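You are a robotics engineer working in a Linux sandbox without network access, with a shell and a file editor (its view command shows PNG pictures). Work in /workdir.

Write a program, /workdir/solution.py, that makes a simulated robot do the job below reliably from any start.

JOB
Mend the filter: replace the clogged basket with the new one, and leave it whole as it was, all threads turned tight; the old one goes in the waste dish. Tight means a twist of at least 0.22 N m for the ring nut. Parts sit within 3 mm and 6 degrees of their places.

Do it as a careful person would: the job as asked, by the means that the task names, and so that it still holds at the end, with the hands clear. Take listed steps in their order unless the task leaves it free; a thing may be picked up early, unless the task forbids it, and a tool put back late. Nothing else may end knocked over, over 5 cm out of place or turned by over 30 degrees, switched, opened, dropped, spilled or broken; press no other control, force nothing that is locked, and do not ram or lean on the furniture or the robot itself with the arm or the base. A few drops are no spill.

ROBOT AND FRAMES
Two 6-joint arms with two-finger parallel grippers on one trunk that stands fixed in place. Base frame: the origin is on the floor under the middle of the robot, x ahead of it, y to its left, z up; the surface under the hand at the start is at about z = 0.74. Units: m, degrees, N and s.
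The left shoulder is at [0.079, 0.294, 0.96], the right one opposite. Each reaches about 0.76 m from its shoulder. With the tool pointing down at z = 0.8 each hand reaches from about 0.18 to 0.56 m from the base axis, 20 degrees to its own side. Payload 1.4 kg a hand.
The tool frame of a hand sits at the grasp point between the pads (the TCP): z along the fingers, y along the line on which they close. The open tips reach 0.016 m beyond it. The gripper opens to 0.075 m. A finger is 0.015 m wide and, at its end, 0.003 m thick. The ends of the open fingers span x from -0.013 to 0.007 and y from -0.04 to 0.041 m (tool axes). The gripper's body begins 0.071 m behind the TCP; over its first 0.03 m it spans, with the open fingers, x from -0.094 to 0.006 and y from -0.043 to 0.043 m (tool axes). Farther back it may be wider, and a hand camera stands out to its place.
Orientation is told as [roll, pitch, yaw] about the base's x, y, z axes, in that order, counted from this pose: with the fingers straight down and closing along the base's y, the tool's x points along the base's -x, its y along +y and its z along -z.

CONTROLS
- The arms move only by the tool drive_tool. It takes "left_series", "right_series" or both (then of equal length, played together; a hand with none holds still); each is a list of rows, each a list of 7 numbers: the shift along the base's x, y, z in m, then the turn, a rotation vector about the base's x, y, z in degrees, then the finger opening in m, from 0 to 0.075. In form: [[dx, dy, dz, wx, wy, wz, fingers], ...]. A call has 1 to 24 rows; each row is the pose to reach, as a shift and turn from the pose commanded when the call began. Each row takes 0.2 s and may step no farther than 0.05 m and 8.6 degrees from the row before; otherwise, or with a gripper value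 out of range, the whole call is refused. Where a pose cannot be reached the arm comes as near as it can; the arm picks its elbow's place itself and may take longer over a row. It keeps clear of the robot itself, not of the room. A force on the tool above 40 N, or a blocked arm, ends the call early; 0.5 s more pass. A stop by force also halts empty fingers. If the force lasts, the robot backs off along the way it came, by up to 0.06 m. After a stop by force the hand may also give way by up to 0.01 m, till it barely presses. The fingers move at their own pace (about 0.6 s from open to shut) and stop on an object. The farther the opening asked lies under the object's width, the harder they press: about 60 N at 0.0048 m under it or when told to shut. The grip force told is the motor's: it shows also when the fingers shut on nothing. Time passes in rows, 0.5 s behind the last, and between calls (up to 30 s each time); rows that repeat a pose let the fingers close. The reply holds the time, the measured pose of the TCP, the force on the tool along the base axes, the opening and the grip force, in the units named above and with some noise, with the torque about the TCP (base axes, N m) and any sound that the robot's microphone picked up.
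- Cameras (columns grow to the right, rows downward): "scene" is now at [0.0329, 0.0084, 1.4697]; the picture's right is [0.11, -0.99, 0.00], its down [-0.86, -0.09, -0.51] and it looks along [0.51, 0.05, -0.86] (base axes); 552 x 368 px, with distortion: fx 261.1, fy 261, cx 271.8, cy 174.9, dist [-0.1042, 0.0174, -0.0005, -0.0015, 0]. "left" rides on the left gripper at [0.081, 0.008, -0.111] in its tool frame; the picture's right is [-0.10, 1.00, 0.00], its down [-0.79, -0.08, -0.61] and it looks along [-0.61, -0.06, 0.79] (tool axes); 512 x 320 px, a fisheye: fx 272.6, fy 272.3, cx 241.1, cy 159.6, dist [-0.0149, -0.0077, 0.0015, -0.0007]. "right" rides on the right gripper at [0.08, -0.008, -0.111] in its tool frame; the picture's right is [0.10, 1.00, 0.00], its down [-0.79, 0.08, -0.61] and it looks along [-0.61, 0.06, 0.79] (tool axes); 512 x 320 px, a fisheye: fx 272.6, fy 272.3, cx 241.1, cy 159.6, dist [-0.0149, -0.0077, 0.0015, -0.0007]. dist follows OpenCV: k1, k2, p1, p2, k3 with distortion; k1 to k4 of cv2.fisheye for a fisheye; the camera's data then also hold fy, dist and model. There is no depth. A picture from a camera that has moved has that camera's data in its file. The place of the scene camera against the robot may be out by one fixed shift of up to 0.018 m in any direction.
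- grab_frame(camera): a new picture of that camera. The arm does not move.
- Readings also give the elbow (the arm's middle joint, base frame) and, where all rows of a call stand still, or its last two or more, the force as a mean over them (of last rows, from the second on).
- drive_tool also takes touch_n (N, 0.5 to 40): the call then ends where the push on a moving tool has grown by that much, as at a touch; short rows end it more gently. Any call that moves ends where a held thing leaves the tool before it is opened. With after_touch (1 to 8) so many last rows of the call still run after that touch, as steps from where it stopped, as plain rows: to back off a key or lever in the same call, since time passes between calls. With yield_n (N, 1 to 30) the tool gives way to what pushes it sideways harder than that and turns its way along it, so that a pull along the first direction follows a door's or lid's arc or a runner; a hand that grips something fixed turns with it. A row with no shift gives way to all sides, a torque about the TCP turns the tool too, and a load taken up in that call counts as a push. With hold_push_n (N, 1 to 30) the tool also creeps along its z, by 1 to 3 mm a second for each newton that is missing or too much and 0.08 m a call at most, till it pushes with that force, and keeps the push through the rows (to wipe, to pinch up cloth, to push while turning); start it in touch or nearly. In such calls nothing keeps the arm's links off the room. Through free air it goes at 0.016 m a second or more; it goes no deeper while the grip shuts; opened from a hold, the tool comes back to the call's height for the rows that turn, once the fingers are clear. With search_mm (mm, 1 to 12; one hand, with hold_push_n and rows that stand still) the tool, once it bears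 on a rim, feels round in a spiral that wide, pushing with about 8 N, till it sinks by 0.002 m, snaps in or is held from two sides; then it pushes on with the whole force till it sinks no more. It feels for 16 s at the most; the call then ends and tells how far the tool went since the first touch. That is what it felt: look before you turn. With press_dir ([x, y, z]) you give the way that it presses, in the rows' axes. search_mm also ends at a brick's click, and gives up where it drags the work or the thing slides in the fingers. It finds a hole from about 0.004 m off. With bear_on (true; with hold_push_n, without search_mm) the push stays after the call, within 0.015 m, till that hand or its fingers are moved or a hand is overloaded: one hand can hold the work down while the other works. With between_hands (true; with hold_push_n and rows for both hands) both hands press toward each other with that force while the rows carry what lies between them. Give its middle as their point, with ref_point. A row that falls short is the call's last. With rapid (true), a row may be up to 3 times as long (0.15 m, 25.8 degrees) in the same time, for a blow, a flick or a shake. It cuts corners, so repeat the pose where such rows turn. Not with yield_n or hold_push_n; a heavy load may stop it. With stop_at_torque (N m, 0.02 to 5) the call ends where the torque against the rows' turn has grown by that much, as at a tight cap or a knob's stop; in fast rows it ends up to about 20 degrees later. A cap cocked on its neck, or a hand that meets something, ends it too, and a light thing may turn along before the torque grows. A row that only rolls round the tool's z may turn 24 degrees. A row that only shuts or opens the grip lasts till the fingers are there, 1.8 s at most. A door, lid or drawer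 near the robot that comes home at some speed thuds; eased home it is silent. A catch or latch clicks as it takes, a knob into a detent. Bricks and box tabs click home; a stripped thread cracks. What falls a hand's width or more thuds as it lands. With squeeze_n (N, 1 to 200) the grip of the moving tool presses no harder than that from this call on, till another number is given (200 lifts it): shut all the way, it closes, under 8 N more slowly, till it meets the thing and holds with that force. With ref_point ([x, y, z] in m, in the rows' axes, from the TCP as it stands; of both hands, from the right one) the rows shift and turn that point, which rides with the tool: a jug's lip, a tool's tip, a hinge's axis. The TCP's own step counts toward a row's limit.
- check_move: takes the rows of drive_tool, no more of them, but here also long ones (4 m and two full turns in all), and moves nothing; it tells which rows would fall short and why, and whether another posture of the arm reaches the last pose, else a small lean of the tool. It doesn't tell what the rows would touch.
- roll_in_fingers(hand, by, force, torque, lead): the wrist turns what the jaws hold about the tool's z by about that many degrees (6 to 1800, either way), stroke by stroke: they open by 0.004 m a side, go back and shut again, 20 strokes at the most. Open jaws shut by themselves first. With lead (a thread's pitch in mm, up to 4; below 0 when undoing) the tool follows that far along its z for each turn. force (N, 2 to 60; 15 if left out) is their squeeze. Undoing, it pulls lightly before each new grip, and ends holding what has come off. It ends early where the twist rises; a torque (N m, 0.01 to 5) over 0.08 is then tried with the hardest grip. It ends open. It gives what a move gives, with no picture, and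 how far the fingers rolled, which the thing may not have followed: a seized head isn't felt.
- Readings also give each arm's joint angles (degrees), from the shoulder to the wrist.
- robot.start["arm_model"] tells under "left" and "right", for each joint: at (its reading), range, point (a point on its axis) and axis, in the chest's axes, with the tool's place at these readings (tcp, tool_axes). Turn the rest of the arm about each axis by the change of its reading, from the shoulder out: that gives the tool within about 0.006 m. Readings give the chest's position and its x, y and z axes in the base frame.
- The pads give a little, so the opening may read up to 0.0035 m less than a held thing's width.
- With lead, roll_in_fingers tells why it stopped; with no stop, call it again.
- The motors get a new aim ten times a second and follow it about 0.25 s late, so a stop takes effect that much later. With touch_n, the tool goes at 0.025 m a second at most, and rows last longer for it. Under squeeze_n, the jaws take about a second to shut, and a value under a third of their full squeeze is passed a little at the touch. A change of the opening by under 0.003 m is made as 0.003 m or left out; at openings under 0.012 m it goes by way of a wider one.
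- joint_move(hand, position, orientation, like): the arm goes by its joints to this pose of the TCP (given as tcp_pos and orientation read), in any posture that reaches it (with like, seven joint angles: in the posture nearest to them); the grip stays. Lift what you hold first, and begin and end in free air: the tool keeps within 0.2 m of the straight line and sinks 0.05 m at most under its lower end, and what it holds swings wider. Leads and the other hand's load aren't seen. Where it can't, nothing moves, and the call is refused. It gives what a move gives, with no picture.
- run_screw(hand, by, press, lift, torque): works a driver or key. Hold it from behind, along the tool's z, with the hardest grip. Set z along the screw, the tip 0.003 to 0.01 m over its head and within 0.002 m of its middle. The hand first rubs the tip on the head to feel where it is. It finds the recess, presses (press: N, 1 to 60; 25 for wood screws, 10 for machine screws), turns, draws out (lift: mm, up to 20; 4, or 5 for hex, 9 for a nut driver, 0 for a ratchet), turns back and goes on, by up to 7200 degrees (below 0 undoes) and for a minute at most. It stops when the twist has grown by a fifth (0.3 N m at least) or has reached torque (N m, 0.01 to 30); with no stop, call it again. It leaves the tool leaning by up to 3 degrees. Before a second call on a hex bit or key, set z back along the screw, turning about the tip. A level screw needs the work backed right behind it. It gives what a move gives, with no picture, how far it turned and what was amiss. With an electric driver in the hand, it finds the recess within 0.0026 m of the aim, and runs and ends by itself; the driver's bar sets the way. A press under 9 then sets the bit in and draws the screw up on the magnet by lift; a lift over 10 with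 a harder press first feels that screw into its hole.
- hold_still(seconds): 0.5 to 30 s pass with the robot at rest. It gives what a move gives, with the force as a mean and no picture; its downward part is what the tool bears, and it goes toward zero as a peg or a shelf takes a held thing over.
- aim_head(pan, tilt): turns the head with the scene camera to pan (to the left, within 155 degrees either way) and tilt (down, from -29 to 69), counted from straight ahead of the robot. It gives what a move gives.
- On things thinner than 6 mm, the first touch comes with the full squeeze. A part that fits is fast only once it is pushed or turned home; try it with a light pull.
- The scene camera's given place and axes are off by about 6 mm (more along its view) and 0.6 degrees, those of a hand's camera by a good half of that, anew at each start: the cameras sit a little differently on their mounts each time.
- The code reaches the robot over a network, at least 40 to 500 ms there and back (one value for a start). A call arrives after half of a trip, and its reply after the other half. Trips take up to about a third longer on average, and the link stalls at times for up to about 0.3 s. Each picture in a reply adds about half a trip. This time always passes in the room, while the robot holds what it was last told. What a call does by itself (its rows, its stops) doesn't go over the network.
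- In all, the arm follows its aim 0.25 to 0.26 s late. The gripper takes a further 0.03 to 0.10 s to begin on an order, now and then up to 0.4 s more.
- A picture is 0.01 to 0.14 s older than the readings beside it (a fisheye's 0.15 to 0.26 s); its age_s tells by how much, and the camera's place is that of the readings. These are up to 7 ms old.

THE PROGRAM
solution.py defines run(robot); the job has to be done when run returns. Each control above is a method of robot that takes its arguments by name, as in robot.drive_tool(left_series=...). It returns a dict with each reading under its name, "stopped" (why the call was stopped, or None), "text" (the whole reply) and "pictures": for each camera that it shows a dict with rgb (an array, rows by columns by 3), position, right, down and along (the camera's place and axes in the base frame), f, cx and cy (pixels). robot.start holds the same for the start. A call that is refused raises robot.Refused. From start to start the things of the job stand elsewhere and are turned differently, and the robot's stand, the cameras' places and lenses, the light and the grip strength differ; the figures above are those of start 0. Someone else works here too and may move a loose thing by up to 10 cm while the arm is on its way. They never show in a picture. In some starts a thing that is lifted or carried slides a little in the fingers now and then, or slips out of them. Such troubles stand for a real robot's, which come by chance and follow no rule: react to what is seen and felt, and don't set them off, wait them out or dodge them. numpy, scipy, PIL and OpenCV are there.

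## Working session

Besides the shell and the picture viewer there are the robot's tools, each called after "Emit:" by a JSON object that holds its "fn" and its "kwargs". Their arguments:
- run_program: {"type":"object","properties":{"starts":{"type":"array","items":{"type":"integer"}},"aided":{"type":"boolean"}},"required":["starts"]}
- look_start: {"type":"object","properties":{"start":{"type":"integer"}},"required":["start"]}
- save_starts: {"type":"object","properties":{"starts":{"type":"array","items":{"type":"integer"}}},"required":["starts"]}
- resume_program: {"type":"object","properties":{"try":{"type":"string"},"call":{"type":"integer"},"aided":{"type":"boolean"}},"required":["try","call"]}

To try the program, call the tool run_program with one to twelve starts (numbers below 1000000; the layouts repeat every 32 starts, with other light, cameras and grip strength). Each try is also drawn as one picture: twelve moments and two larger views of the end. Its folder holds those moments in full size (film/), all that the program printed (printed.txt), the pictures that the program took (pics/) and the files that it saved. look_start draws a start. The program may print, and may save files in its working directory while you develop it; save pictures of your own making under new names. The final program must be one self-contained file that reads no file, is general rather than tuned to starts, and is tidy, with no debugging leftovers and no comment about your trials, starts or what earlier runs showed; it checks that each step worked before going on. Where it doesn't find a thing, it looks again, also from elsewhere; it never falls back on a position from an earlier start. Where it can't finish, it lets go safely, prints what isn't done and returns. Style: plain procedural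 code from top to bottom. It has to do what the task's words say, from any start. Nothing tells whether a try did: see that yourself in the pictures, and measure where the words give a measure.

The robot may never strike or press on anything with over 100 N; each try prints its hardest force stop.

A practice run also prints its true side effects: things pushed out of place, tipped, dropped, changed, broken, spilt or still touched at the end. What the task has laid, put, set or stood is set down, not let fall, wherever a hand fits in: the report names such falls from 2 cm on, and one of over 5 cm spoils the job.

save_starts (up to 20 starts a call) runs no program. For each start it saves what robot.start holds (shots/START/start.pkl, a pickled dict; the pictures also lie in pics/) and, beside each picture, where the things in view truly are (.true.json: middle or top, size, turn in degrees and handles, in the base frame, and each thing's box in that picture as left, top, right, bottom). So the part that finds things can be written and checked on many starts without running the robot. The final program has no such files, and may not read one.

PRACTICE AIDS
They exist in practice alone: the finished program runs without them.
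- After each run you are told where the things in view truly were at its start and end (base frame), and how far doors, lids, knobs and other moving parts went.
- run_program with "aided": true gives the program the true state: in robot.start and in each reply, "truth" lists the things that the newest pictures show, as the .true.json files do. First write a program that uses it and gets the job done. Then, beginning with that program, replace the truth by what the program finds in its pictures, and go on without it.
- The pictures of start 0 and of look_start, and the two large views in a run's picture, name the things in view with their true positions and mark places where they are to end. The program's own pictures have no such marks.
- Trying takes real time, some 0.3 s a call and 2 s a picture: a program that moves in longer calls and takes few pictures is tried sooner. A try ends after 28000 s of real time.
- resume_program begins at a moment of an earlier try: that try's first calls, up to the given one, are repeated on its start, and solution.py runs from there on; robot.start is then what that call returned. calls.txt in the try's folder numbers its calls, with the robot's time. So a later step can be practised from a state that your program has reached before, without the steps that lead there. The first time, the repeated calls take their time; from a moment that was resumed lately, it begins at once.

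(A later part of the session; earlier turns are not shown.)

```bash
cd /workdir && cat src/40_handling.py src/45_fallen.py
```

```text
# ---------------------------------------------------------------- handling parts

def held_pose(hand):
    """Where the foot of the held part is, and the part's axes."""
    p, R = true_pose(hand)
    return p + R @ hand['held']['p'], R @ hand['held']['R']


def upright_tilt(held):
    """The tilt of the hand at which the held part is upright."""
    return np.arctan2(-held['R'][0, 2], -held['R'][2, 2])


def sight_part(hand, view, name, p, R, spread):
    """The pose of a part near where it is expected, or None if the picture doesn't show it there."""
    view = dict(place_view(hand, view), solids=solids_of(hand, without=name))
    fit = fit_shape(view, PARTS[name]['shape'], p, R, spread, 4)
    return fit if fit and fit['match'] > 0.55 and fit['count'] >= 20 else None


def sight_held(hand, view):
    """Learn how the part sits in the fingers now. It can slide, and swing about the line on which they close."""
    held = hand['held']
    p, tool = true_pose(hand)
    across, ahead = tool[:, 1], np.cross(tool[:, 1], UP)
    best = None
    for drop, slide, swing in ((0, 1.0, 0.7), (0, 5.0, 5.0), (0.018, 5.0, 7.0), (0.036, 5.0, 7.0)):
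        if drop > PARTS[held['name']]['height'] or drop and best and best['match'] > 0.67:
            break
        foot, axes = held_pose(hand)
        foot = foot - drop * UP
        shifts = [np.r_[way * size * MM, 0, 0, 0]
                  for way, size in ((UP, slide), (ahead, 0.5 + slide / 4), (across, 0.6))]
        turns = [np.r_[np.cross(way, foot - tip_of(hand)), way] * size * DEG
                 for way, size in ((across, swing), (ahead, 0.7))]
        fit = sight_part(hand, view, held['name'], foot, axes, np.array(shifts + turns).T)
        if fit and (not best or fit['score'] > best['score'] + 5):
            best = fit
    if best:
        held.update(p=(best['p'] - p) @ tool, R=tool.T @ best['R'])
    return best


def check_held(hand, view):
    """See that the held part still hangs so that it can be set down in the usual way."""
    held = hand['held']
    if not sight_held(hand, view) or abs(upright_tilt(held) - held['tilt']) > 12 * DEG:
        held['askew'] = True
        raise Again('the %s hangs askew in the fingers' % held['name'])


def sight_all(hand, moved=0.3):
    """One picture for the held part and the unit."""
    for doubted in (moved, 4):
        view = look(hand)
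        if hand['held']:
            check_held(hand, view)
        if sight_unit(hand, dict(view, solids=solids_of(hand, unit=False)), UNIT, doubted):
            return view
    hand['bench']['astray'] = True
    raise Again('the filter unit is not where it was')


def mounted_height(hand, view, name, error):
    """How high the foot of a part on the unit is, or None if it isn't seen there."""
    foot = over(unit_pose(hand)[0], hand['bench']['mounted'][name])
    fit = sight_part(hand, view, name, foot, np.eye(3), doubt(0.5, 0.5, error, 0.8))
    return fit and fit['p'][2] - TABLE


def carrying(hand, foot):
    """The tool pose that holds the part upright with its foot at this point."""
    held = hand['held']
    R = posed(foot, heading_to(hand, foot), held['tilt'])[1]
    lean = np.cross(R @ held['R'][:, 2], UP)
    R = turn(lean * np.clip(length(lean) / DEG - 1, 0, 1)) @ R
    return foot - R @ held['p'], R


def nudge(hand, shift):
    p, R = hand['aim']
    return send(hand, [(p + shift, R)])


def sag(hand):
    """How far the command lies below the tool."""
    return hand['p'][2] - hand['aim'][0][2]


def lower(hand, target, step, steer):
    """Lower the held part's foot in steps to the height of the target; gives False if something bears it earlier.
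    The tool has to be on its way down already."""
    free = sag(hand)
    while held_pose(hand)[0][2] > target[2]:
        foot = held_pose(hand)[0]
        if not nudge(hand, steer * (target - foot) * [1, 1, 0] - step * UP):
            return False
        trace(hand, target)
        if foot[2] - held_pose(hand)[0][2] > 0.7 * step:
            free = sag(hand)
        elif sag(hand) > free + 4 * MM:
            return False
    return True


def lift(hand, height, step):
    """Up with the held part, till its foot is this high."""
    rise(hand, height + tip_of(hand)[2] - held_pose(hand)[0][2], step)


def lost(hand, name, near, trouble):
    """Note that a part has to be looked for; gives the exception to raise."""
    bench = hand['bench']
    bench['mounted'].pop(name, None)
    bench['places'].pop(name, None)
    bench['missing'][name] = near
    return Again('the %s %s' % (name, trouble))


def grip(hand, name, foot, tilt, fallen_axis=None):
    """Close the fingers, which stand round the part, and note how it sits in them."""
    part, askew = PARTS[name], fallen_axis is not None
    p, R = true_pose(hand)
    set_jaws(hand, 0, squeeze_n=part['squeeze'])
    if not part['width'] - 3 * MM < hand['width'] < (2 * part['radius'] if askew else part['width']) + 3 * MM:
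        raise lost(hand, name, foot, 'did not come between the fingers')
    axis, square = fallen_axis if askew else UP, [1, 0, 1]
    axes = axes_along(axis @ R * square)
    foot = (foot + part['hold'] * axis - p) @ R * square - part['hold'] * axes[:, 2]
    hand['held'] = dict(name=name, tilt=tilt, askew=askew, p=foot, R=axes)
    for key in ('mounted', 'places', 'missing'):
        hand['bench'][key].pop(name, None)


def release(hand):
    """Open the fingers; if something is in their way, first draw them out of it."""
    hand['held'] = None
    set_jaws(hand, WIDE)
    if hand['width'] < WIDE - 8 * MM:
        set_jaws(hand, hand['width'] - 4 * MM)
        nudge(hand, 0.02 * UP)
        set_jaws(hand, WIDE)


def reach_round(hand, height, heading):
    """Bring the open fingers down on both sides of the parts on the unit."""
    if length((tip_of(hand) - unit_pose(hand)[0])[:2]) > 0.012:
        rise(hand, 0.155)
        go(hand, posed(over(unit_pose(hand)[0] - 0.02 * level(heading), 0.155), heading), WIDE)
        sight_all(hand, 1.0)
    go(hand, posed(over(unit_pose(hand)[0], height), heading), WIDE, step=0.015)
    return sight_all(hand, 1.0)


def take_off(hand, name):
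    """Grip the top part on the unit and draw it straight out."""
    part, height = PARTS[name], hand['bench']['mounted'][name]
    heading = heading_to(hand, unit_pose(hand)[0])
    reach_round(hand, height + part['grip'] + 0.004, heading)
    foot = over(unit_pose(hand)[0], height)
    settle(hand, posed(foot + part['grip'] * UP, heading), 0.8 * MM, 1.1 * MM)
    grip(hand, name, foot, TILT)
    draw_out(hand)


def draw_out(hand):
    """Lift the held part till a picture shows it clear of the unit."""
    carry = PARTS[hand['held']['name']]['carry']
    for _ in range(3):
        lift(hand, carry, 0.005)
        sight_all(hand)
        if held_pose(hand)[0][2] > TABLE + carry - 0.01:
            return


def fetch(hand, name):
    """Grip and lift a part that stands on the table or the tray."""
    part, foot = PARTS[name], hand['bench']['places'][name]
    way = way_to_grip(hand, name, foot)
    if not way:
        raise lost(hand, name, foot, 'is hard to get at')
    heading, tilt = way
    rise(hand, 0.155)
    go(hand, posed(over(foot - 0.025 * level(heading), 0.155), heading, tilt), WIDE, rest=0)
    for back, height, error in ((0.025, part['height'] + 0.014, 8), (0, part['grip'] + 0.004, 2)):
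        go(hand, posed(foot - back * level(heading) + height * UP, heading, tilt), step=0.015)
        fit = sight_part(hand, look(hand), name, foot, np.eye(3), doubt(error, error, 1 + error / 4, 0.4))
        if not fit:
            raise lost(hand, name, foot, 'is not where it was')
        foot = fit['p']
    settle(hand, posed(foot + part['grip'] * UP, heading, tilt), 0.8 * MM, 1.1 * MM)
    grip(hand, name, foot, tilt)
    lift(hand, part['carry'], 0.012)


def carry_over(hand, spot):
    """Bring the held part a little above a spot; gives a picture from there."""
    carry = PARTS[hand['held']['name']]['carry']
    lift(hand, carry - 0.01, 0.012)
    go(hand, carrying(hand, over(spot, carry)), rest=0)
    go(hand, carrying(hand, spot + 0.04 * UP), step=0.02)
    view = look(hand)
    check_held(hand, view)
    return view


def touch_down(hand):
    """Lower the held part, which is on its way down, till something bears it, and let go; gives where its foot is."""
    foot, axes = held_pose(hand)
    deepest = TABLE - lowest(PARTS[hand['held']['name']]['shape'][0], axes[:, 2]) - 0.02
    if lower(hand, np.r_[foot[:2], deepest], 2.5 * MM, 0):
        raise Again('nothing bears the ' + hand['held']['name'])
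    foot = held_pose(hand)[0]
    release(hand)
    return foot


def set_down(hand, spot):
    """Stand the held part, which is just above a spot, on it and see that it stays there."""
    name = hand['held']['name']
    go(hand, carrying(hand, spot + 0.004 * UP), step=0.005)
    foot = touch_down(hand)
    fit = sight_part(hand, look(hand), name, foot, np.eye(3), doubt(3, 3, 2, 1))
    if not fit:
        raise lost(hand, name, foot, 'does not stand where it was put')
    hand['bench']['places'][name] = fit['p']


def pass_gate(hand, gate):
    """Steer the held part's foot past the place at this height where it could catch."""
    for attempt in range(7):
        aside = min(attempt // 2, 1) * 0.8 * MM * level(attempt * 144 * DEG)
        if attempt:
            go(hand, carrying(hand, held_pose(hand)[0] + 0.016 * UP), step=0.004, rest=0)
        go(hand, carrying(hand, over(unit_pose(hand)[0] + aside, gate + 0.009)), step=0.005)
        sight_all(hand)
        tr(hand['robot'], hand['held']['name'], 'unit')
        if lower(hand, over(unit_pose(hand)[0] + aside, gate - 0.003), 1.5 * MM, 0.8):
            return
        log('CAUGHT')
        sight_all(hand)
        trace(hand, unit_pose(hand)[0])
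    raise Failed('the %s does not go in' % hand['held']['name'])


def put_on(hand):
    """Lower the held part into its place on the unit, let go, and see that it sits there."""
    name, mounted = hand['held']['name'], hand['bench']['mounted']
    part = PARTS[name]
    above = over(unit_pose(hand)[0], part['carry'])
    lift(hand, part['carry'] - 0.01, 0.012)
    if length(held_pose(hand)[0] - above) > 0.08:
        side = np.sign(heading_to(hand, tip_of(hand)) - heading_to(hand, above))
        go(hand, carrying(hand, above + 0.065 * level(heading_to(hand, above) + side * 95 * DEG)))
        check_held(hand, look(hand))
        lift(hand, part['carry'] - 0.005, 0.012)
    go(hand, carrying(hand, above))
    sight_all(hand, 1.0)
    for gate in sorted(set(part['gates']), reverse=True):
        pass_gate(hand, gate)
    lower(hand, over(unit_pose(hand)[0], part['seat'] + 0.006), 6 * MM, 0)
    lower(hand, over(unit_pose(hand)[0], part['seat'] - 0.008), 2.5 * MM, 0)
    mounted[name] = max(held_pose(hand)[0][2] - TABLE, part['seat'])
    release(hand)
    height = mounted_height(hand, sight_all(hand), name, 2)
    log('SEATED', name, mounted[name] * 1e3, height and height * 1e3, part['seat'] * 1e3); tr(hand['robot'], name, 'unit')
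    if (height or mounted[name]) > part['seat'] + 2.5 * MM:
        mounted[name] = height or mounted[name]
        raise Again('the %s does not sit right' % name)
    mounted[name] = part['seat']


# ---------------------------------------------------------------- fallen parts

TILTS = np.arange(-66, 67, 4) * DEG
LEAFLET_LEAN = 0.25     # the leaflet leans back by at least this share of its height


def way_down(hand, pose):
    """The two poses by which the hand comes from high above to this one."""
    tip = pose[0] + pose[1] @ TIP
    return easy_pose(hand, over(tip, max(HIGH, tip[2] - TABLE + 0.05)), 0, 20 * DEG), (pose[0] + 0.045 * UP, pose[1])


def has_way(hand, things, pose, opening, floor):
    """Whether the hand can come down to a pose without touching the things or a floor at this height."""
    points = hand_points(pose, opening)
    leeway = 0.05 * np.linalg.norm(points - pose[0] - pose[1] @ TIP, axis=1)
    if (points[:, 2] - leeway).min() < floor or gap(things, points) < 2 * MM or not reading_for(hand, *pose):
        return False
    top, hover = way_down(hand, pose)
    steps = glide(hand, top, hover, 0.02) + glide(hand, hover, pose, 0.015)
    path = np.vstack([hand_points(step, opening) for step in steps])
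    leaflet_foot = path - LEAFLET_LEAN * (path[:, 2:] - TABLE) * level(0)
    return (gap(things, path) > 2 * MM and map_value(hand['bench'], 'apart', leaflet_foot) > 0
            and can_take(hand, [top, hover, (pose[0] - 0.01 * UP, pose[1])]))


def grip_pose(part, foot, axis, heading, tilt):
    """The tool pose whose fingertips reach a little past a part's axis, but not to what it rests on."""
    tip = foot + part['hold'] * axis + 0.008 * posed(foot, heading, tilt)[1][:, 2]
    tip[2] = max(tip[2], foot[2] + lowest(part['shape'][0], axis) + 0.0022 + 0.0065 * abs(np.sin(tilt)))
    return posed(tip, heading, tilt)


def way_to_take(hand, name, foot, axis):
    """The heading, tilt and opening for gripping a fallen part so that it is easy to turn it upright."""
    part, things = PARTS[name], obstacles(hand, name)
    floor = min(foot[2] + lowest(part['shape'][0], axis), TABLE + 0.028)
    ways = []
    for swing in np.arange(-130, 131, 10) * DEG:
        heading = heading_to(hand, foot) + swing
        lean, skew = np.arctan2(axis @ level(heading), axis[2]), abs(axis @ level(heading + 90 * DEG))
        openings = {min(size, WIDE) for size in (2 * part['radius'] + 0.016, part['width'] + 0.018 + 0.02 * skew)}
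        if skew < (0.7 if part['width'] < 0.02 else 0.15):
            cost = 0.1 * abs(swing) + 2 * skew
            ways += [(cost + abs(wrapped(tilt + lean) - 15 * DEG) - 10 * opening, heading, tilt, opening)
                     for tilt in TILTS for opening in openings]
    for _, heading, tilt, opening in sorted(ways):
        if has_way(hand, things, grip_pose(part, foot, axis, heading, tilt), opening, floor):
            return heading, tilt, opening
    raise Failed('the %s hand cannot get at the %s' % (hand['side'], name))


def take_fallen(hand, name, foot, axes):
    """Grip a part that rests in any way, and lift it."""
    part = PARTS[name]
    heading, tilt, opening = way_to_take(hand, name, foot, axes[:, 2])
    log('TAKE', name, foot * 1e3, axes[:, 2], 'swing', (heading - heading_to(hand, foot)) / DEG, 'tilt', tilt / DEG, 'skew', axes[:, 2] @ level(heading + 90 * DEG), 'open', opening * 1e3)
    rise(hand, HIGH)
    go(hand, way_down(hand, grip_pose(part, foot, axes[:, 2], heading, tilt))[0], opening, rest=0)
    for height, error in ((0.045, 7), (0.014, 3)):
        p, R = grip_pose(part, foot, axes[:, 2], heading, tilt)
        go(hand, (p + height * UP, R), step=0.015)
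        fit = sight_part(hand, look(hand), name, foot, axes, doubt(error, error, error, 3, 3))
        if fit:
            foot, axes = fit['p'], fit['R']
        elif height > 0.04:
            raise lost(hand, name, foot, 'is not where it seemed to be')
    pose = grip_pose(part, foot, axes[:, 2], heading, tilt)
    go(hand, (pose[0] + 0.003 * UP, pose[1]), step=0.005)
    settle(hand, pose, 1 * MM, 1.2 * MM)
    state(hand, 'at'); tr(hand['robot'], name)
    grip(hand, name, foot, tilt, axes[:, 2])
    state(hand, 'gripped')
    p, R = true_pose(hand)
    go(hand, (p + 0.02 * (UP + max(axes[2, 2], 0) * axes[:, 2]), R), step=0.005, rest=0)


def resting(hand, spot, heading, tilt):
    """The tool pose of this heading and tilt at which the held part touches the table, its middle over a spot."""
    held, R = hand['held'], posed(spot, heading, tilt)[1]
    part, axis = PARTS[held['name']], R @ held['R'][:, 2]
    foot = over(spot - part['height'] / 2 * axis, -lowest(part['shape'][0], axis))
    return foot - R @ held['p'], R


def way_to_stand(hand):
    """The spot, heading and tilt for setting the held part down: upright if the hand can lean that far, else
    flat and crosswise to the arm, where another grip can."""
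    name = hand['held']['name']
    things, spots = obstacles(hand, name), free_spots(hand, name, 0.4)[:12]
    ways = []
    for tilt in TILTS:
        lean = abs(wrapped(upright_tilt(hand['held']) - tilt))
        if lean < 24 * DEG:
            ways += [(lean + 0.04 * abs(swing * DEG), swing, tilt) for swing in (0, 45, -45, 80, -80, 100, -100)]
        else:
            ways += [(1 + abs(lean - 100 * DEG), swing, tilt) for swing in (90, -90)]
    for _, swing, tilt in sorted(ways):
        for spot in spots:
            heading = heading_to(hand, spot) + swing * DEG
            if has_way(hand, things, resting(hand, spot, heading, tilt), WIDE, TABLE):
                return spot, heading, tilt
    raise Failed('there is no room for the ' + name)


def draw_in(hand):
    """Up, then in towards the shoulder, where the wrist can turn freely, and round to the arm's own direction."""
    rise(hand, HIGH, 0.008)
    tip, (p, R) = tip_of(hand), true_pose(hand)
    inwards = -max(length((tip - hand['shoulder'])[:2]) - 0.38, 0) * level(heading_to(hand, tip))
    if reading_for(hand, p + inwards, R):
        go(hand, (p + inwards, R), rest=0)
    go(hand, easy_pose(hand, over(tip_of(hand), HIGH), 0, 20 * DEG))


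def stand_up(hand):
    """Set down a part that hangs askew in the fingers, as nearly upright as the hand can; it counts as missing."""
    name = hand['held']['name']
    draw_in(hand)
    sight_held(hand, look(hand))
    way = way_to_stand(hand)
    log('STAND', name, way[0] * 1e3, 'swing', (way[1] - heading_to(hand, way[0])) / DEG, 'tilt', way[2] / DEG, 'of', upright_tilt(hand['held']) / DEG); tr(hand['robot'], name)
    top, hover = way_down(hand, resting(hand, *way))
    go(hand, top, rest=0)
    go(hand, hover, step=0.015)
    seen = sight_held(hand, look(hand))
    p, R = resting(hand, *way)
    go(hand, (p + (0.006 if seen else 0.03) * UP, R), step=0.005)
    touch_down(hand)
    state(hand, 'down')
    hand['bench']['missing'][name] = way[0]


def in_dish(bench, point):
    return length((point - bench['dish'])[:2]) < 0.045 and point[2] < TABLE + 0.06


def sits_on_unit(hand, name):
    """Look whether a part is in or near its place on the unit, and if so note it."""
    foot = over(unit_pose(hand)[0], PARTS[name]['seat'])
    view_from(hand, foot, 0, 0.05, 0.16, TILT)
    view = place_view(hand, sight_all(hand, 1.0))
    fit = sight_part(hand, view, name, over(unit_pose(hand)[0], PARTS[name]['seat']), np.eye(3), doubt(1.5, 1.5, 4, 2))
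    if fit and fit['match'] > 0.65 and colour_fits([view], name, fit):
        hand['bench']['mounted'][name] = fit['p'][2] - TABLE
    return name in hand['bench']['mounted']


def track_down(hand, name):
    """Find a missing part, and stand it up somewhere if it cannot be gripped in the usual way."""
    bench, part = hand['bench'], PARTS[name]
    near = bench['missing'][name]
    if length((near - unit_pose(hand)[0])[:2]) < 0.13 and sits_on_unit(hand, name):
        del bench['missing'][name]
        return
    fit = find_part(hand, name, near)
    foot, axis = fit['p'], fit['R'][:, 2]
    middle = foot + part['height'] / 2 * axis
    log('FOUND', name, middle * 1e3, 'tilt', np.arccos(axis[2]) / DEG, 'match', fit['match']); tr(hand['robot'], name)
    if name == 'clogged basket' and in_dish(bench, middle):
        bench['places'][name] = over(middle, FLOOR)
    elif axis[2] > np.cos(8 * DEG) and foot[2] < TABLE + 0.04 and way_to_grip(hand, name, foot):
        bench['places'][name] = foot
    else:
        take_fallen(hand, name, foot, fit['R'])
        stand_up(hand)
        return
    del bench['missing'][name]
```

```bash
cd /workdir && cat src/50_job.py; cat dev.py
```

```text
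# ---------------------------------------------------------------- the ring nut

SWEEP = 40 * DEG    # a stroke runs from this far on one side of the arm's own direction to as far on the other


def stroke(hand, height, start, end, step, opening, **options):
    """Set the fingers, then turn the hand about the unit's axis."""
    middle = over(unit_pose(hand)[0], height)
    angles = heading_to(hand, middle) + np.linspace(start, end, int(np.ceil(abs(end - start) / step - 1e-6)) + 1)[1:]
    aims = [aim_for(hand, posed(middle, angle)) for angle in angles]
    send(hand, [hand['aim']] * int(opening != hand['opening']) + aims, opening, **options)


def stand_at_nut(hand, side):
    """Stand the open fingers round the nut for a stroke from this side, and note how high the nut is."""
    mounted, grip_height = hand['bench']['mounted'], PARTS['ring nut']['grip']
    heading = heading_to(hand, unit_pose(hand)[0]) + side
    if length(tip_of(hand) - over(unit_pose(hand)[0], mounted['ring nut'] + grip_height)) > 0.012:
        reach_round(hand, 0.105, heading)
        view = reach_round(hand, mounted['ring nut'] + grip_height + 0.002, heading)
    else:
        view = sight_all(hand, 1.0)
    mounted['ring nut'] = mounted_height(hand, view, 'ring nut', 1.5) or mounted['ring nut']
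    log('NUT', mounted['ring nut'] * 1e3, 'unit', hand['error'][9:11] * 1e3, hand['error'][11] / DEG); tr(hand['robot'], 'ring nut', 'unit')
    settle(hand, posed(over(unit_pose(hand)[0], mounted['ring nut'] + grip_height), heading), 1 * MM, 2 * MM)
    return tip_of(hand)[2] - TABLE


def nut_comes_off(hand):
    """Try the gripped nut with a light pull; if it comes, the hand holds it from then on."""
    mounted = hand['bench']['mounted']
    before = mounted['ring nut']
    nudge(hand, 0.006 * UP + sag(hand) * UP)
    nudge(hand, 0.006 * UP)
    mounted['ring nut'] = tip_of(hand)[2] - TABLE - PARTS['ring nut']['grip']
    height = mounted_height(hand, sight_all(hand), 'ring nut', 3)
    log('PULL', before * 1e3, mounted['ring nut'] * 1e3, height and height * 1e3); tr(hand['robot'], 'ring nut', 'unit')
    mounted['ring nut'] = before
    if height and height > PARTS['ring nut']['seat'] + 2.5 * MM:
        grip(hand, 'ring nut', over(unit_pose(hand)[0], height), TILT)
        return True
    nudge(hand, -0.009 * UP)
    return False


def unscrew(hand):
    """Undo the nut stroke by stroke and lift it off."""
    nut = PARTS['ring nut']
    near_end = 0
    for count in range(24):
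        height = stand_at_nut(hand, -SWEEP)
        near_end += hand['bench']['mounted']['ring nut'] > nut['seat'] - 1.4 * MM
        stroke(hand, height + 0.5 * MM, -SWEEP, SWEEP, 5 * DEG, 0, squeeze_n=nut['squeeze'])
        state(hand, 'turn')
        if (near_end > 2 or count > 14) and nut_comes_off(hand):
            draw_out(hand)
            return
        stroke(hand, height, SWEEP, -SWEEP, 8 * DEG, WIDE)
    raise Failed('the ring nut does not come off')


def tighten(hand):
    """Screw the nut down, the last part in short steps till it resists with about twice the twist asked for."""
    mounted, squeeze = hand['bench']['mounted'], PARTS['ring nut']['squeeze']
    twists = []
    height = tip_of(hand)[2] - TABLE
    stroke(hand, height, 0, SWEEP, 8 * DEG, WIDE)
    for _ in range(26):
        height = stand_at_nut(hand, SWEEP)
        steps = 8 if mounted['ring nut'] < NUT_DOWN + 0.9 * MM else 1
        angles = np.linspace(SWEEP, -SWEEP, steps + 1)
        for start, end in zip(angles, angles[1:]):
            stroke(hand, height - 4 * MM, start, end, 5 * DEG, 0, squeeze_n=squeeze)
            state(hand, 'turn')
            twists.append(hand['torque'][2])
            if steps > 1 and twists[-1] > np.median(twists) + 0.38:
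                set_jaws(hand, WIDE)
                return
        stroke(hand, height, -SWEEP, SWEEP, 8 * DEG, WIDE)
    raise Failed('the ring nut does not get tight')


# ---------------------------------------------------------------- the job

def recover(hand):
    """Find whatever is not known to be in its place, and get it into a state from which the job can go on."""
    bench = hand['bench']
    if slipped_out(hand):
        bench['missing'][hand['held']['name']] = held_pose(hand)[0]
        look(hand); tr(hand['robot'], hand['held']['name'])
        release(hand)
    elif not hand['held'] and hand['opening'] == 0:
        set_jaws(hand, min(hand['width'] + 0.015, WIDE))
    elif hand['held'] and hand['held']['askew']:
        stand_up(hand)
    if bench['astray']:
        find_unit(hand, 4)
        bench['astray'] = False
    for name in list(bench['missing']):
        for _ in range(5):
            if name in bench['missing']:
                track_down(hand, name)
        if name in bench['missing']:
            raise Failed('the %s does not stay upright' % name)


def persist(hand, step, *arguments):
    """Do a step, with further tries where it goes wrong."""
    for _ in range(7):
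        try:
            recover(hand)
            log('==', step.__name__, [a for a in arguments if isinstance(a, str)])
            return step(hand, *arguments)
        except Again as trouble:
            reason = str(trouble)
            log('AGAIN', reason)
            print('Trying again: %s.' % reason)
    raise Failed(reason)


def pick(hand, name):
    """Get a part into the hand, wherever it is."""
    if hand['held']:
        return
    if name not in hand['bench']['mounted']:
        fetch(hand, name)
    elif name == 'ring nut':
        unscrew(hand)
    else:
        take_off(hand, name)


def stand_aside(hand, other=None):
    spot = free_spot(hand, hand['held']['name'], other)
    carry_over(hand, spot)
    set_down(hand, spot)


def put_aside(hand, name):
    unit = unit_pose(hand)[0]
    if length((hand['bench']['places'].get(name, unit) - unit)[:2]) < 0.15:
        pick(hand, name)
        stand_aside(hand)


def put_back(hand, name):
    if abs(hand['bench']['mounted'].get(name, 0) - PARTS[name]['seat']) > 2.5 * MM:
        pick(hand, name)
        put_on(hand)


def dish_spot(hand):
    """Where in the dish this hand can stand the old basket, or None if it is too far."""
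    dish = hand['bench']['dish']
    heading = heading_to(hand, dish)
    spots = [over(dish - back * level(heading), FLOOR) for back in (0, 0.01, 0.018)]
    tilt = hand['held']['tilt'] if hand['held'] else TILT
    return next((spot for spot in spots if reaches(hand, 'clogged basket', spot, heading, tilt)), None)


def throw_away(hand, other):
    """Stand the old basket in the dish, or where the other hand can take it there; gives whether it is in the dish."""
    bench = hand['bench']
    if 'clogged basket' in bench['places'] and in_dish(bench, bench['places']['clogged basket']):
        return True
    pick(hand, 'clogged basket')
    dish = find_dish(hand) if dish_spot(hand) is not None or not other else None
    spot = dish_spot(hand)
    if spot is None and not other:
        raise Failed('the waste dish is out of reach')
    if spot is None:
        stand_aside(hand, other)
        return False
    view = dict(carry_over(hand, spot), solids=solids_of(hand))
    fit = fit_shape(view, DISH, dish['p'], dish['R'], doubt(4, 4, 3, 1, 2))
    if not fit or fit['match'] < 0.5:
        raise Again('the waste dish is not where it was')
    set_down(hand, spot)
    return True


def get_ready(hand):
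    """Learn the hand's errors, and where the filter and the new basket are."""
    bench = hand['bench']
    survey(hand)
    expected = unit_pose(hand)[0]
    find_unit(hand, 12)
    shift = unit_pose(hand)[0] - expected
    if length(shift) < 0.04:
        bench.update(shift=shift, dish=bench['dish'] + shift, tray=bench['tray'] + shift)
    bench['missing']['new basket'] = bench['tray']


def change_baskets(left, right):
    try:
        done = persist(left, throw_away, right)
    except Failed:
        if 'clogged basket' not in left['bench']['missing']:
            raise
        done = False
    if not done:
        park(left)
        right['error'][9:] = left['error'][9:]
        persist(right, find_unit, 2)
        persist(right, throw_away, None)
        park(right)
    persist(left, put_back, 'new basket')


def let_go(hand):
    """Stand whatever the hand holds on the table and take the hand away."""
    for put_down in (stand_up, touch_down):
        try:
            if hand['held'] and not slipped_out(hand):
                put_down(hand)
        except (Failed, Again, hand['robot'].Refused) as trouble:
            print('While letting go: %s.' % trouble)
    try:
        release(hand)
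        park(hand)
    except (Failed, Again, hand['robot'].Refused):
        print('The %s hand could not be taken away.' % hand['side'])


def run(robot):
    robot = Spy(robot)
    mounted = {name: PARTS[name]['seat'] for name in COVERS + ['clogged basket']}
    bench = dict(mounted=dict(mounted, **{'ring nut': NUT_DOWN}), places={}, missing={}, astray=False)
    left, right = new_hand(robot, 'left', bench), new_hand(robot, 'right', bench)
    to_do = ['open the filter', 'change the baskets', 'put the filter together', 'tighten the ring nut']
    try:
        find_mount(left)
        find_mount(right)
        park(right)
        persist(left, get_ready)
        for name in COVERS:
            persist(left, put_aside, name)
        to_do.pop(0)
        change_baskets(left, right)
        to_do.pop(0)
        for name in reversed(COVERS):
            persist(left, put_back, name)
        to_do.pop(0)
        persist(left, tighten)
        look(left); tr(robot, 'ring nut', 'unit')
        print('The filter is mended.')
    except (Failed, Again, robot.Refused) as trouble:
        log('FAILED', trouble)
        print('Stopped: %s. Still to do: %s.' % (trouble, ', '.join(to_do)))
    let_go(left)
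    let_go(right)
# ---- development hooks
import pickle as _pk, time as _tm, re
_TXT = open('text.txt', 'w')
_LOG = open('log.txt', 'w')
_N = [0]
_CALL = [0]
def log(*a):
    print('[%d]' % _CALL[0], *[np.round(x, 4) if isinstance(x, (np.ndarray, float)) else x for x in a], file=_LOG, flush=True)
class Spy:
    def __init__(s, robot):
        s.r = robot; s.start = robot.start; s.Refused = robot.Refused; s.last = robot.start; s.truth = {}
        s.note(robot.start)
    def note(s, r):
        for t in r.get('truth', []):
            if 'centre' in t: s.truth[t['name']] = t
    def __getattr__(s, name):
        def call(**k):
            r = getattr(s.r, name)(**k); _CALL[0] += 1; s.note(r)
            if name == 'grab_frame':
                s.pic = r; s.n = _CALL[0]
                if k['camera'] == 'scene': _pk.dump(dict(pic=r['pictures']['scene'], truth=r.get('truth')), open('scene.pkl', 'wb'))
            elif name == 'check_move':
                if 'every' not in r['text']: log('  check', r['text'][:110])
            else:
                s.last = r
                if r['stopped']: log('STOP', r['stopped'])
                print('[%d]' % _CALL[0], name, {a: b for a, b in k.items() if 'series' not in a}, [len(b) for a, b in k.items() if 'series' in a], '\n' + r['text'], file=_TXT, flush=True)
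                for line in r['text'].split('\n'):
                    if not re.match(r'(time|(left|right)_[a-z_ ]*|(left|right) joints allow[^:]*|chest [a-z]*|head pan, tilt):', line): log('TEXT', line)
            return r
        return call
def state(hand, tag=''):
    p, R = true_pose(hand); e = Rotation.from_matrix(R @ TOOL_DOWN.T).as_euler('xyz', degrees=True)
    r = hand['robot'].last
    log(tag, 't', r['time'], 'tip', np.round(tip_of(hand) * 1e3, 1), np.round(e, 1), 'aim-read', np.round((hand['aim'][0] - hand['p']) * 1e3, 1), np.round(turn_of(hand['aim'][1] @ hand['R'].T) / DEG, 1), 'F', hand['force'], 'T', hand['torque'], 'w', hand['width'], r[hand['side'] + '_finger_force'])
_look = look
def look(hand):
    v = _look(hand); rb = hand['robot']; v['n'] = rb.n
    _pk.dump(dict(pic=rb.pic['pictures'][hand['side']], truth=rb.pic.get('truth'), hand={k: x for k, x in hand.items() if k != 'robot'}), open('look_%04d.pkl' % rb.n, 'wb'))
    return v
_QUIET = [0]
_fit_shape = fit_shape
def fit_shape(view, shape, p, R, spread, *a, **k):
    f = _fit_shape(view, shape, p, R, spread, *a, **k)
    if _QUIET[0]: return f
    _pk.dump((view.get('n'), view['p'], view['R'], (np.packbits(view['blocked']), view['solids']), shape, p, R, spread, f), open('fits.pkl', 'ab'))
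    if f: log('  fit', len(shape), 'match %.2f n %d |z| %.1f' % (f['match'], f['count'], length(f['z'])), 'd', np.round((f['p'] - p) * 1e3, 1), np.round(turn_of(f['R'] @ R.T) / DEG, 1))
    else: log('  fit None')
    return f
TN = {'dome': 'filter dome', 'strainer': 'coarse strainer', 'unit': 'suction filter unit', 'dish': 'waste dish'}
def tr(robot, *names):
    for n in names:
        t = robot.truth.get(TN.get(n, n))
        if t: log('   truth', n, np.array(t['centre']) * 1e3, t['yaw'], t['tilt'])
def stroke0(hand, centre, a0, a1, rise=0.0, **kw):
    n = int(abs(a1 - a0) / (5 * DEG)) + 1
    aims = [aim_for(hand, posed(centre + UP * rise * (i + 1) / n, a0 + (a1 - a0) * (i + 1) / n)) for i in range(n)]
    return send(hand, aims, **kw)
def trace(hand, target):
    foot, axes = held_pose(hand); a = heading_to(hand, foot); M = turn(a * UP)
    log('    foot', np.round(((foot - target) @ M)[:2] * 1e3, 1), 'z %.1f' % ((foot[2] - TABLE) * 1e3), 'lag', np.round((hand['aim'][0] - hand['p']) @ M * 1e3, 1), 'lean', np.round((axes[:, 2] @ M)[:2] / DEG, 1), 'F', np.round(hand['force'] @ M, 1))
_search = search
def search(view, shape, places, *a):
    _QUIET[0] = 1; t0 = _tm.process_time(); f = _search(view, shape, places, *a); _QUIET[0] = 0
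    _pk.dump((view.get('n'), view['p'], view['R'], (np.packbits(view['blocked']), view['solids']), shape, places[0] if places else None, np.eye(3), None, f), open('fits.pkl', 'ab'))
    log('  search', len(shape), len(places), '%.1fs' % (_tm.process_time() - t0), *(('match %.2f n %d' % (f['match'], f['count']), f['p'] * 1e3, heading_of(f['R']) / DEG) if f else ('None',)))
    return f
_search_poses = search_poses
def search_poses(views, part, spot, floors):
    _QUIET[0] = 1; t0 = _tm.process_time(); R = _search_poses(views, part, spot, floors); _QUIET[0] = 0
    d = lambda f: 'sc %.0f match %.2f tilt %.0f %s' % (f['score'], f['match'], np.arccos(np.clip(f['R'][2, 2], -1, 1)) / DEG, np.round((f['p'] + f['R'][:, 2] * part['height'] / 2) * 1e3))
    alt = [f for f in R if length((f['R'] - R[0]['R'])[:, 2]) > 0.4 or length(f['p'] - R[0]['p']) > 0.02]
    log('  poses', np.round(spot[:2] * 1e3), len(floors), '%.1fs' % (_tm.process_time() - t0), R and d(R[0]), '| alt', alt and d(alt[0]))
    for v in views:
        if R: _pk.dump((v.get('n'), v['p'], v['R'], (np.packbits(v['blocked']), v['solids']), part['shape'], spot, np.eye(3), None, R[0]), open('fits.pkl', 'ab'))
    return R
_changes = changes
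def changes(view, before, known):
    R = _changes(view, before, known)
    log('  changes', [(int(p[0] * 1e3), int(p[1] * 1e3), round(float(s), 2)) for p, s in R])
    return R
```

```bash
cd /workdir && cat src/20_vision.py | head -230; grep -vE "^\[[0-9]+\] +(fit|foot|turn|truth|NUT)" runs/025_start105/log.txt | tail -40 | cut -c1-200
```

```text
# ---------------------------------------------------------------- pictures

def view_of(picture):
    """A picture with its lens, its camera's pose as read, and the maps that the edge finder uses."""
    axes = np.array([picture['right'], picture['down'], picture['along']], float).T
    root = np.sqrt(picture['rgb'].astype(np.float32) + 4)
    red, green, blue = cv2.split(root)
    shade = np.dstack([(red + green + blue) / 3, 1.1 * (blue - red), 2.2 * green - 1.1 * (red + blue)])
    soft = cv2.GaussianBlur(shade, (0, 0), 1.2)
    gx = cv2.Sobel(soft, cv2.CV_32F, 1, 0) / 8
    gy = cv2.Sobel(soft, cv2.CV_32F, 0, 1) / 8
    tensor = np.dstack([(gx * gx - gy * gy).sum(2), (2 * gx * gy).sum(2), (gx * gx + gy * gy).sum(2)])
    tensor = cv2.GaussianBlur(tensor, (0, 0), 0.8)
    return dict(p=np.array(picture['position'], float), R=turn(turn_of(axes)), rgb=picture['rgb'],
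                f=np.array([picture['f'], picture['fy']]), c=np.array([picture['cx'], picture['cy']]),
                k=np.array(picture['dist'], float), fisheye=picture['model'] == 'fisheye', shade=shade,
                lines=tensor[..., :2] / (tensor[..., 2:] + 0.03), blocked=np.zeros(shade.shape[:2], np.uint8),
                solids=[])


def project(view, points):
    q = (points - view['p']) @ view['R']
    k = view['k']
    if view['fisheye']:
        r = np.hypot(q[..., 0], q[..., 1]) + 1e-12
        a = np.minimum(np.arctan2(r, q[..., 2]), 1.6)
        s = a * a
        flat = q[..., :2] * (a * (1 + s * (k[0] + s * (k[1] + s * (k[2] + s * k[3])))) / r)[..., None]
    else:
        x, y = q[..., 0] / q[..., 2], q[..., 1] / q[..., 2]
        s = x * x + y * y
        d = 1 + s * (k[0] + s * (k[1] + s * k[4]))
        flat = np.stack([x * d + 2 * k[2] * x * y + k[3] * (s + 2 * x * x),
                         y * d + k[2] * (s + 2 * y * y) + 2 * k[3] * x * y], -1)
    return flat * view['f'] + view['c']


def pixel_index(view, uv):
    """Rows and columns of these image points, and which of them can be seen."""
    rows, cols = view['blocked'].shape
    u = np.clip(np.round(uv[..., 0]), 0, cols - 1).astype(int)
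    v = np.clip(np.round(uv[..., 1]), 0, rows - 1).astype(int)
    return v, u, (u > 2) & (u < cols - 3) & (v > 2) & (v < rows - 3) & (view['blocked'][v, u] == 0)


def disc(radius):
    return cv2.getStructuringElement(cv2.MORPH_ELLIPSE, (2 * radius + 1, 2 * radius + 1))


def block_out(view, rings):
    """The view without what the solid through these rings of points covers."""
    cover = np.zeros_like(view['blocked'])
    for a, b in zip(rings, rings[1:]):
        hull = cv2.convexHull(np.round(project(view, np.vstack([a, b]))).astype(np.int32))
        cv2.fillConvexPoly(cover, hull, 1)
    return dict(view, blocked=view['blocked'] | cv2.dilate(cover, disc(3)))


def block_gripper(view, p, R, opening):
    for side in (-1, 1):
        rings = [np.array([(x, side * (opening / 2 / MM + y), z) for x in (7.5, far) for y in (0, thick)])
                 for z, far, thick in FINGER]
        view = block_out(view, [p + ring * MM @ R.T for ring in rings])
    rings = [np.array([(x, y, z) for x in (8, -94) for z in (-62, -100)]) for y in (-65, -30, 0, 30, 65)]
    return block_out(view, [p + ring * MM @ R.T for ring in rings])


def placed(shape, p, R):
    """The pieces of a shape at this pose."""
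    return [dict(piece, at=p + R @ piece['at'], axes=R @ piece['axes']) for piece in shape]


def rim_points(piece, radius, eye, spacing):
    """Points round a piece at one radius, with their outward directions."""
    if piece['core'] is None:
        count = int(max(12, 2 * np.pi * piece['r'].max() / spacing))
        angles = np.arctan2(eye[1], eye[0]) + (np.arange(count) + 0.5) * 2 * np.pi / count
        out = np.c_[np.cos(angles), np.sin(angles), 0 * angles]
        return out * radius, out
    cores, outs = [], []
    for quarter in range(4):
        a, b = piece['core'][::-1] if quarter % 2 else piece['core']
        count = int(max(4, 2 * b / (1.5 * spacing)))
        angles = np.r_[np.zeros(count), 15, 45, 75] * DEG
        along = np.r_[((np.arange(count) + 0.5) / count * 2 - 1) * b, b, b, b]
        spin = turn(quarter * 90 * DEG * UP)
        cores.append(np.c_[a + 0 * along, along, 0 * along] @ spin.T)
        outs.append(np.c_[np.cos(angles), np.sin(angles), 0 * angles] @ spin.T)
    return np.vstack(cores) + np.vstack(outs) * radius, np.vstack(outs)


def piece_edges(piece, eye, spacing):
    """Edge points of one piece as seen from the eye: places, tangents, outward directions, and which show."""
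    r, z = piece['r'], piece['z']
    dr, dz = np.diff(r), np.diff(z)
    size = np.hypot(dr, dz)
    nr, nz = dz / size, -dr / size
    found = []
    for i in np.flatnonzero(piece['kind'] >= (0 if eye[2] > 0 else -1)):
        points, out = rim_points(piece, r[i], eye, spacing)
        points = points + z[i] * UP
        before, after = out * nr[i - 1] + nz[i - 1] * UP, out * nr[i] + nz[i] * UP
        a, b = ((eye - points) * before).sum(1) > 0, ((eye - points) * after).sum(1) > 0
        found.append((points, np.cross(UP, out), before + after, (a != b) | (a & b & (piece['kind'][i] > 0))))
    if piece['core'] is None:
        for i in np.flatnonzero(nr > 0.2):
            count = int(size[i] / spacing)
            share = (np.arange(count)[:, None] + 0.5) / max(count, 1)
            grazing = (r[i] + nz[i] / nr[i] * (z[i] - eye[2])) / np.hypot(eye[0], eye[1])
            for side in (-1, 1):
                out = level(np.arctan2(eye[1], eye[0]) + side * np.arccos(np.clip(grazing, -1, 1)))
                slope = out * dr[i] + dz[i] * UP
                found.append((out * r[i] + z[i] * UP + share * slope, np.tile(slope / size[i], (count, 1)),
                              np.tile(out * nr[i] + nz[i] * UP, (count, 1)), np.full(count, abs(grazing) < 1)))
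    return [np.concatenate(column) for column in zip(*found)]


def hidden_by(piece, eye, points):
    """Which of the points a turned piece hides from the eye."""
    way = eye - points
    way /= np.linalg.norm(way, axis=1)[:, None]
    (x, y, z), (dx, dy, dz) = points.T[:, :, None], way.T[:, :, None]
    r0, z0 = piece['r'][:-1], piece['z'][:-1]
    climb = np.diff(piece['z']) + 1e-6
    slope = np.diff(piece['r']) / climb
    radius = r0 + slope * (z - z0)
    a = dx * dx + dy * dy - (slope * dz) ** 2 + 1e-12
    b = x * dx + y * dy - radius * slope * dz
    square = b * b - a * (x * x + y * y - radius ** 2)
    hidden = np.zeros(len(points), bool)
    for sign in (-1, 1):
        t = (-b + sign * np.sqrt(np.maximum(square, 0))) / a
        share = (z + t * dz - z0) / climb
        hidden |= ((square > 0) & (t > 1.5 * MM) & (share > 0) & (share < 1)).any(1)
    return hidden


def outline(view, shape, p, R):
    """The visible edge points of a shape at this pose, with their tangents and outward directions."""
    eye = (view['p'] - p) @ R
    spacing = 3 * length(eye - shape[-1]['at']) / view['f'][0]
    found = []
    for piece in shape:
        axes, at = piece['axes'], piece['at']
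        points, tangents, outs, shown = piece_edges(piece, (eye - at) @ axes, spacing)
        found.append((points[shown] @ axes.T + at, tangents[shown] @ axes.T, outs[shown] @ axes.T))
    points, tangents, outs = [np.concatenate(column) for column in zip(*found)]
    points = p + points @ R.T
    shown = np.ones(len(points), bool)
    for piece in placed(shape, p, R) + view['solids']:
        if piece['core'] is None:
            axes, at = piece['axes'], piece['at']
            shown &= ~hidden_by(piece, (view['p'] - at) @ axes, (points - at) @ axes)
    return points[shown], tangents[shown] @ R.T, outs[shown] @ R.T


def image_edges(view, points, tangents, outs):
    """Edge points in the picture, with their outward normals."""
    uv = project(view, points)
    along = project(view, points + 1e-4 * tangents) - uv
    normal = np.stack([along[..., 1], -along[..., 0]], -1) / (np.linalg.norm(along, axis=-1)[..., None] + 1e-12)
    outward = ((project(view, points + 1e-4 * outs) - uv) * normal).sum(-1)
    return uv, normal * np.where(outward < 0, -1, 1)[..., None]


def nearest_edges(view, uv, normal, reach):
    """For each point, how far along its normal the likeliest edge of the picture lies, and how clear it is."""
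    steps = np.arange(-reach - 2.5, reach + 2.6, 0.5)
    across = normal[:, ::-1] * [-1, 1]
    strip = 0
    for side in (-1, 0, 1):
        at = (uv[:, None] + steps[:, None] * normal[:, None] + side * across[:, None]).astype(np.float32)
        strip = strip + cv2.remap(view['shade'], at[..., 0], at[..., 1], cv2.INTER_CUBIC,
                                  borderMode=cv2.BORDER_REPLICATE) / 3
    slope = 2 * np.linalg.norm(gaussian_filter1d(strip, 1.6, axis=1, order=1), axis=2)
    middle = slope[:, 1:-1]
    peak = (middle >= slope[:, :-2]) & (middle > slope[:, 2:]) & (np.abs(steps[1:-1]) <= reach)
    merit = peak * np.sqrt(middle) * np.exp(-0.5 * (steps[1:-1] / (0.8 * reach)) ** 2)
    i, j = np.arange(len(uv)), merit.argmax(1) + 1
    a, b, c = slope[i, j - 1], slope[i, j], slope[i, j + 1]
    offset = steps[j] + 0.5 * np.clip(0.5 * (a - c) / (a - 2 * b + c - 1e-9), -1, 1)
    return offset, np.clip(b / 0.35, 0, 1) ** 2 * peak.any(1)


def line_score(view, uv, normal):
    """How well the picture has lines of the right direction at these points, summed over the last axis."""
    v, u, seen = pixel_index(view, uv)
    nx, ny = normal[..., 0], normal[..., 1]
    lines = view['lines'][v, u]
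    return (seen * (lines[..., 0] * (nx * nx - ny * ny) + lines[..., 1] * 2 * nx * ny - 0.15)).sum(-1)


def image_motion(view, points, pivot):
    """How the points move in the picture with a shift of the body and with a turn about the pivot."""
    uv = project(view, points)
    moves = [np.tile(axis, (len(points), 1)) for axis in np.eye(3)]
    moves += [np.cross(axis, points - pivot) for axis in np.eye(3)]
    return np.stack([(project(view, points + 1e-5 * move) - uv) / 1e-5 for move in moves], -1)


def first_guesses(view, edges, p, R, spread, count):
    """The best places for a body within three standard deviations, with their scores, by a search in the picture."""
    points, tangents, outs = edges(p, R)
    uv, normal = image_edges(view, points, tangents, outs)
    if pixel_index(view, uv)[2].sum() < 8:
        return []
    motion = image_motion(view, points, p) @ spread
    _, sizes, ways = np.linalg.svd(motion.reshape(-1, spread.shape[1]) / np.sqrt(len(uv)), full_matrices=False)

    def scan(start, pair, limit):
        spans = [np.arange(-int(n), int(n) + 1) * 1.5 / sizes[k] for k in pair
                 for n in [min(3 * sizes[k], limit) / 1.5]]
        grid = start + np.stack(np.meshgrid(*spans, indexing='ij'), -1) @ ways[pair]
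        shifted = uv + np.tensordot(grid, motion, (-1, -1))
        score = line_score(view, shifted, normal) - 0.7 * (grid ** 2).sum(-1)
        peaks = score == maximum_filter(score, 3)
        return sorted(zip(score[peaks], grid[peaks]), key=lambda guess: -guess[0])

    guesses = scan(np.zeros(spread.shape[1]), [0, 1], 70)[:count]
    for pair in ([2, 3], [0, 1]):
        pair = [k for k in pair if k < len(sizes) and sizes[k] > 0.5]
        if pair:
            guesses = [scan(z, pair, 8)[0] for _, z in guesses]
    return guesses


def refine(view, edges, p, R, spread, z):
    """Pull a body's edges onto those of the picture, starting from z standard deviations off its expected pose."""
    for reach in (4, 3, 2, 2, 2):
        twist = spread @ z
[227]   check right hand would fall short: row 4, 5, 6, 7 (row 4: the arm would meet the other arm; short by 0.047 m and 6.0
[229]   check right hand would fall short: row 4, 5, 6, 7 (row 4: the arm would meet the other arm; short by 0.065 m and 7.0
[231]   check right hand would fall short: row 4, 5, 6 (row 4: the arm would meet the other arm; short by 0.128 m and 19.0 d
[233]   check right hand would fall short: row 4, 5, 6, 7 (row 4: the arm would meet the other arm; short by 0.075 m and 9.0
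[235]   check right hand would fall short: row 4, 5, 6, 7 (row 4: the arm would meet the other arm; short by 0.044 m and 6.0
[237]   check right hand would fall short: row 4, 5, 6, 7 (row 4: the arm would meet the other arm; short by 0.061 m and 8.0
[239]   check right hand would fall short: row 4, 5, 6, 7 (row 4: the arm would meet the other arm; short by 0.032 m and 5.0
[241]   check right hand would fall short: row 4, 5, 6, 7 (row 4: the arm would meet the other arm; short by 0.069 m and 8.0
[243]   check right hand would fall short: row 4, 5, 6, 7 (row 4: the arm would meet the other arm; short by 0.089 m and 12.
[245]   check right hand would fall short: row 4, 5, 6, 7 (row 4: the arm would meet the other arm; short by 0.056 m and 8.0
[247]   check right hand would fall short: row 4, 5, 6, 7 (row 4: the arm would meet the other arm; short by 0.072 m and 11.
[249]   check right hand would fall short: row 4, 5, 6, 7 (row 4: the arm would meet the other arm; short by 0.089 m and 12.
[251]   check right hand would fall short: row 4, 5, 6 (row 4: the arm would meet the other arm; short by 0.111 m and 19.0 d
[253]   check right hand would fall short: row 4, 5, 6, 7 (row 4: the arm would meet the other arm; short by 0.054 m and 6.0
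[255]   check right hand would fall short: row 4, 5, 6, 7 (row 4: the arm would meet the other arm; short by 0.05 m and 5.0 
[257]   check right hand would fall short: row 4, 5, 6, 7 (row 4: the arm would meet the other arm; short by 0.103 m and 14.
[259]   check right hand would fall short: row 4, 5, 6 (row 4: the arm would meet the other arm; short by 0.094 m and 15.0 d
[261]   check right hand would fall short: row 4, 5, 6 (row 4: the arm would meet the other arm; short by 0.09 m and 16.0 de
[263]   check right hand would fall short: row 4, 5, 6, 7 (row 4: the arm would meet the other arm; short by 0.103 m and 15.
[265]   check right hand would fall short: row 4, 5, 6 (row 4: the arm would meet the other arm; short by 0.154 m and 19.0 d
[267]   check right hand would fall short: row 4, 5, 6, 7 (row 4: the arm would meet the other arm; short by 0.083 m and 10.
[269]   check right hand would fall short: row 4, 5, 6 (row 4: the arm would meet the other arm; short by 0.083 m and 12.0 d
[271]   check right hand would fall short: row 4, 5, 6, 7 (row 4: the arm would meet the other arm; short by 0.046 m and 5.0
[273]   check right hand would fall short: row 4, 5, 6, 7 (row 4: the arm would meet the other arm; short by 0.087 m and 11.
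[275]   check right hand would fall short: row 4, 5, 6 (row 4: the arm would meet the other arm; short by 0.091 m and 13.0 d
[277]   check right hand would fall short: row 4, 5, 6, 7 (row 4: the arm would meet the other arm; short by 0.08 m and 8.0 
[279]   check right hand would fall short: row 4, 5, 6 (row 4: the arm would meet the other arm; short by 0.131 m and 17.0 d
[281]   check right hand would fall short: row 4, 5, 6 (row 4: the arm would meet the other arm; short by 0.109 m and 14.0 d
[283]   check right hand would fall short: row 4, 5, 6, 7 (row 4: the arm would meet the other arm; short by 0.031 m and 3.0
[285]   check right hand would fall short: row 4, 5, 6, 7 (row 4: the arm would meet the other arm; short by 0.063 m and 10.
[287]   check right hand would fall short: row 4, 5, 6, 7 (row 4: the arm would meet the other arm; short by 0.084 m and 13.
[289]   check right hand would fall short: row 4, 5, 6 (row 4: the arm would meet the other arm; short by 0.068 m and 13.0 d
[291]   check right hand would fall short: row 4, 5, 6, 7 (row 4: the arm would meet the other arm; short by 0.103 m and 13.
[293]   check right hand would fall short: row 4, 5, 6, 7 (row 4: the arm would meet the other arm; short by 0.13 m and 17.0
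[295]   check right hand would fall short: row 4, 5, 6, 7 (row 4: the arm would meet the other arm; short by 0.049 m and 8.0
[297]   check right hand would fall short: row 4, 6 (row 4: the arm would meet the other arm; short by 0.044 m and 9.0 degre
[299]   check right hand would fall short: row 4, 5, 6, 7 (row 4: the arm would meet the other arm; short by 0.038 m and 6.0
[299] FAILED there is no room for the clogged basket
[303] STAND clogged basket [562.2814 434.5859 740.    ] swing 0.0 tilt 30.0 of 28.8007
[316] down t 439.2 tip [565.6 434.  805.7] [ -0.3 -30.8  15.3] aim-read [-1.  -0.6 -3.8] [-0.2  0.3 -0. ] F [-0.3  0.7  0.5] T [0.   0.03 0.01] w 0.0745 0.1
```

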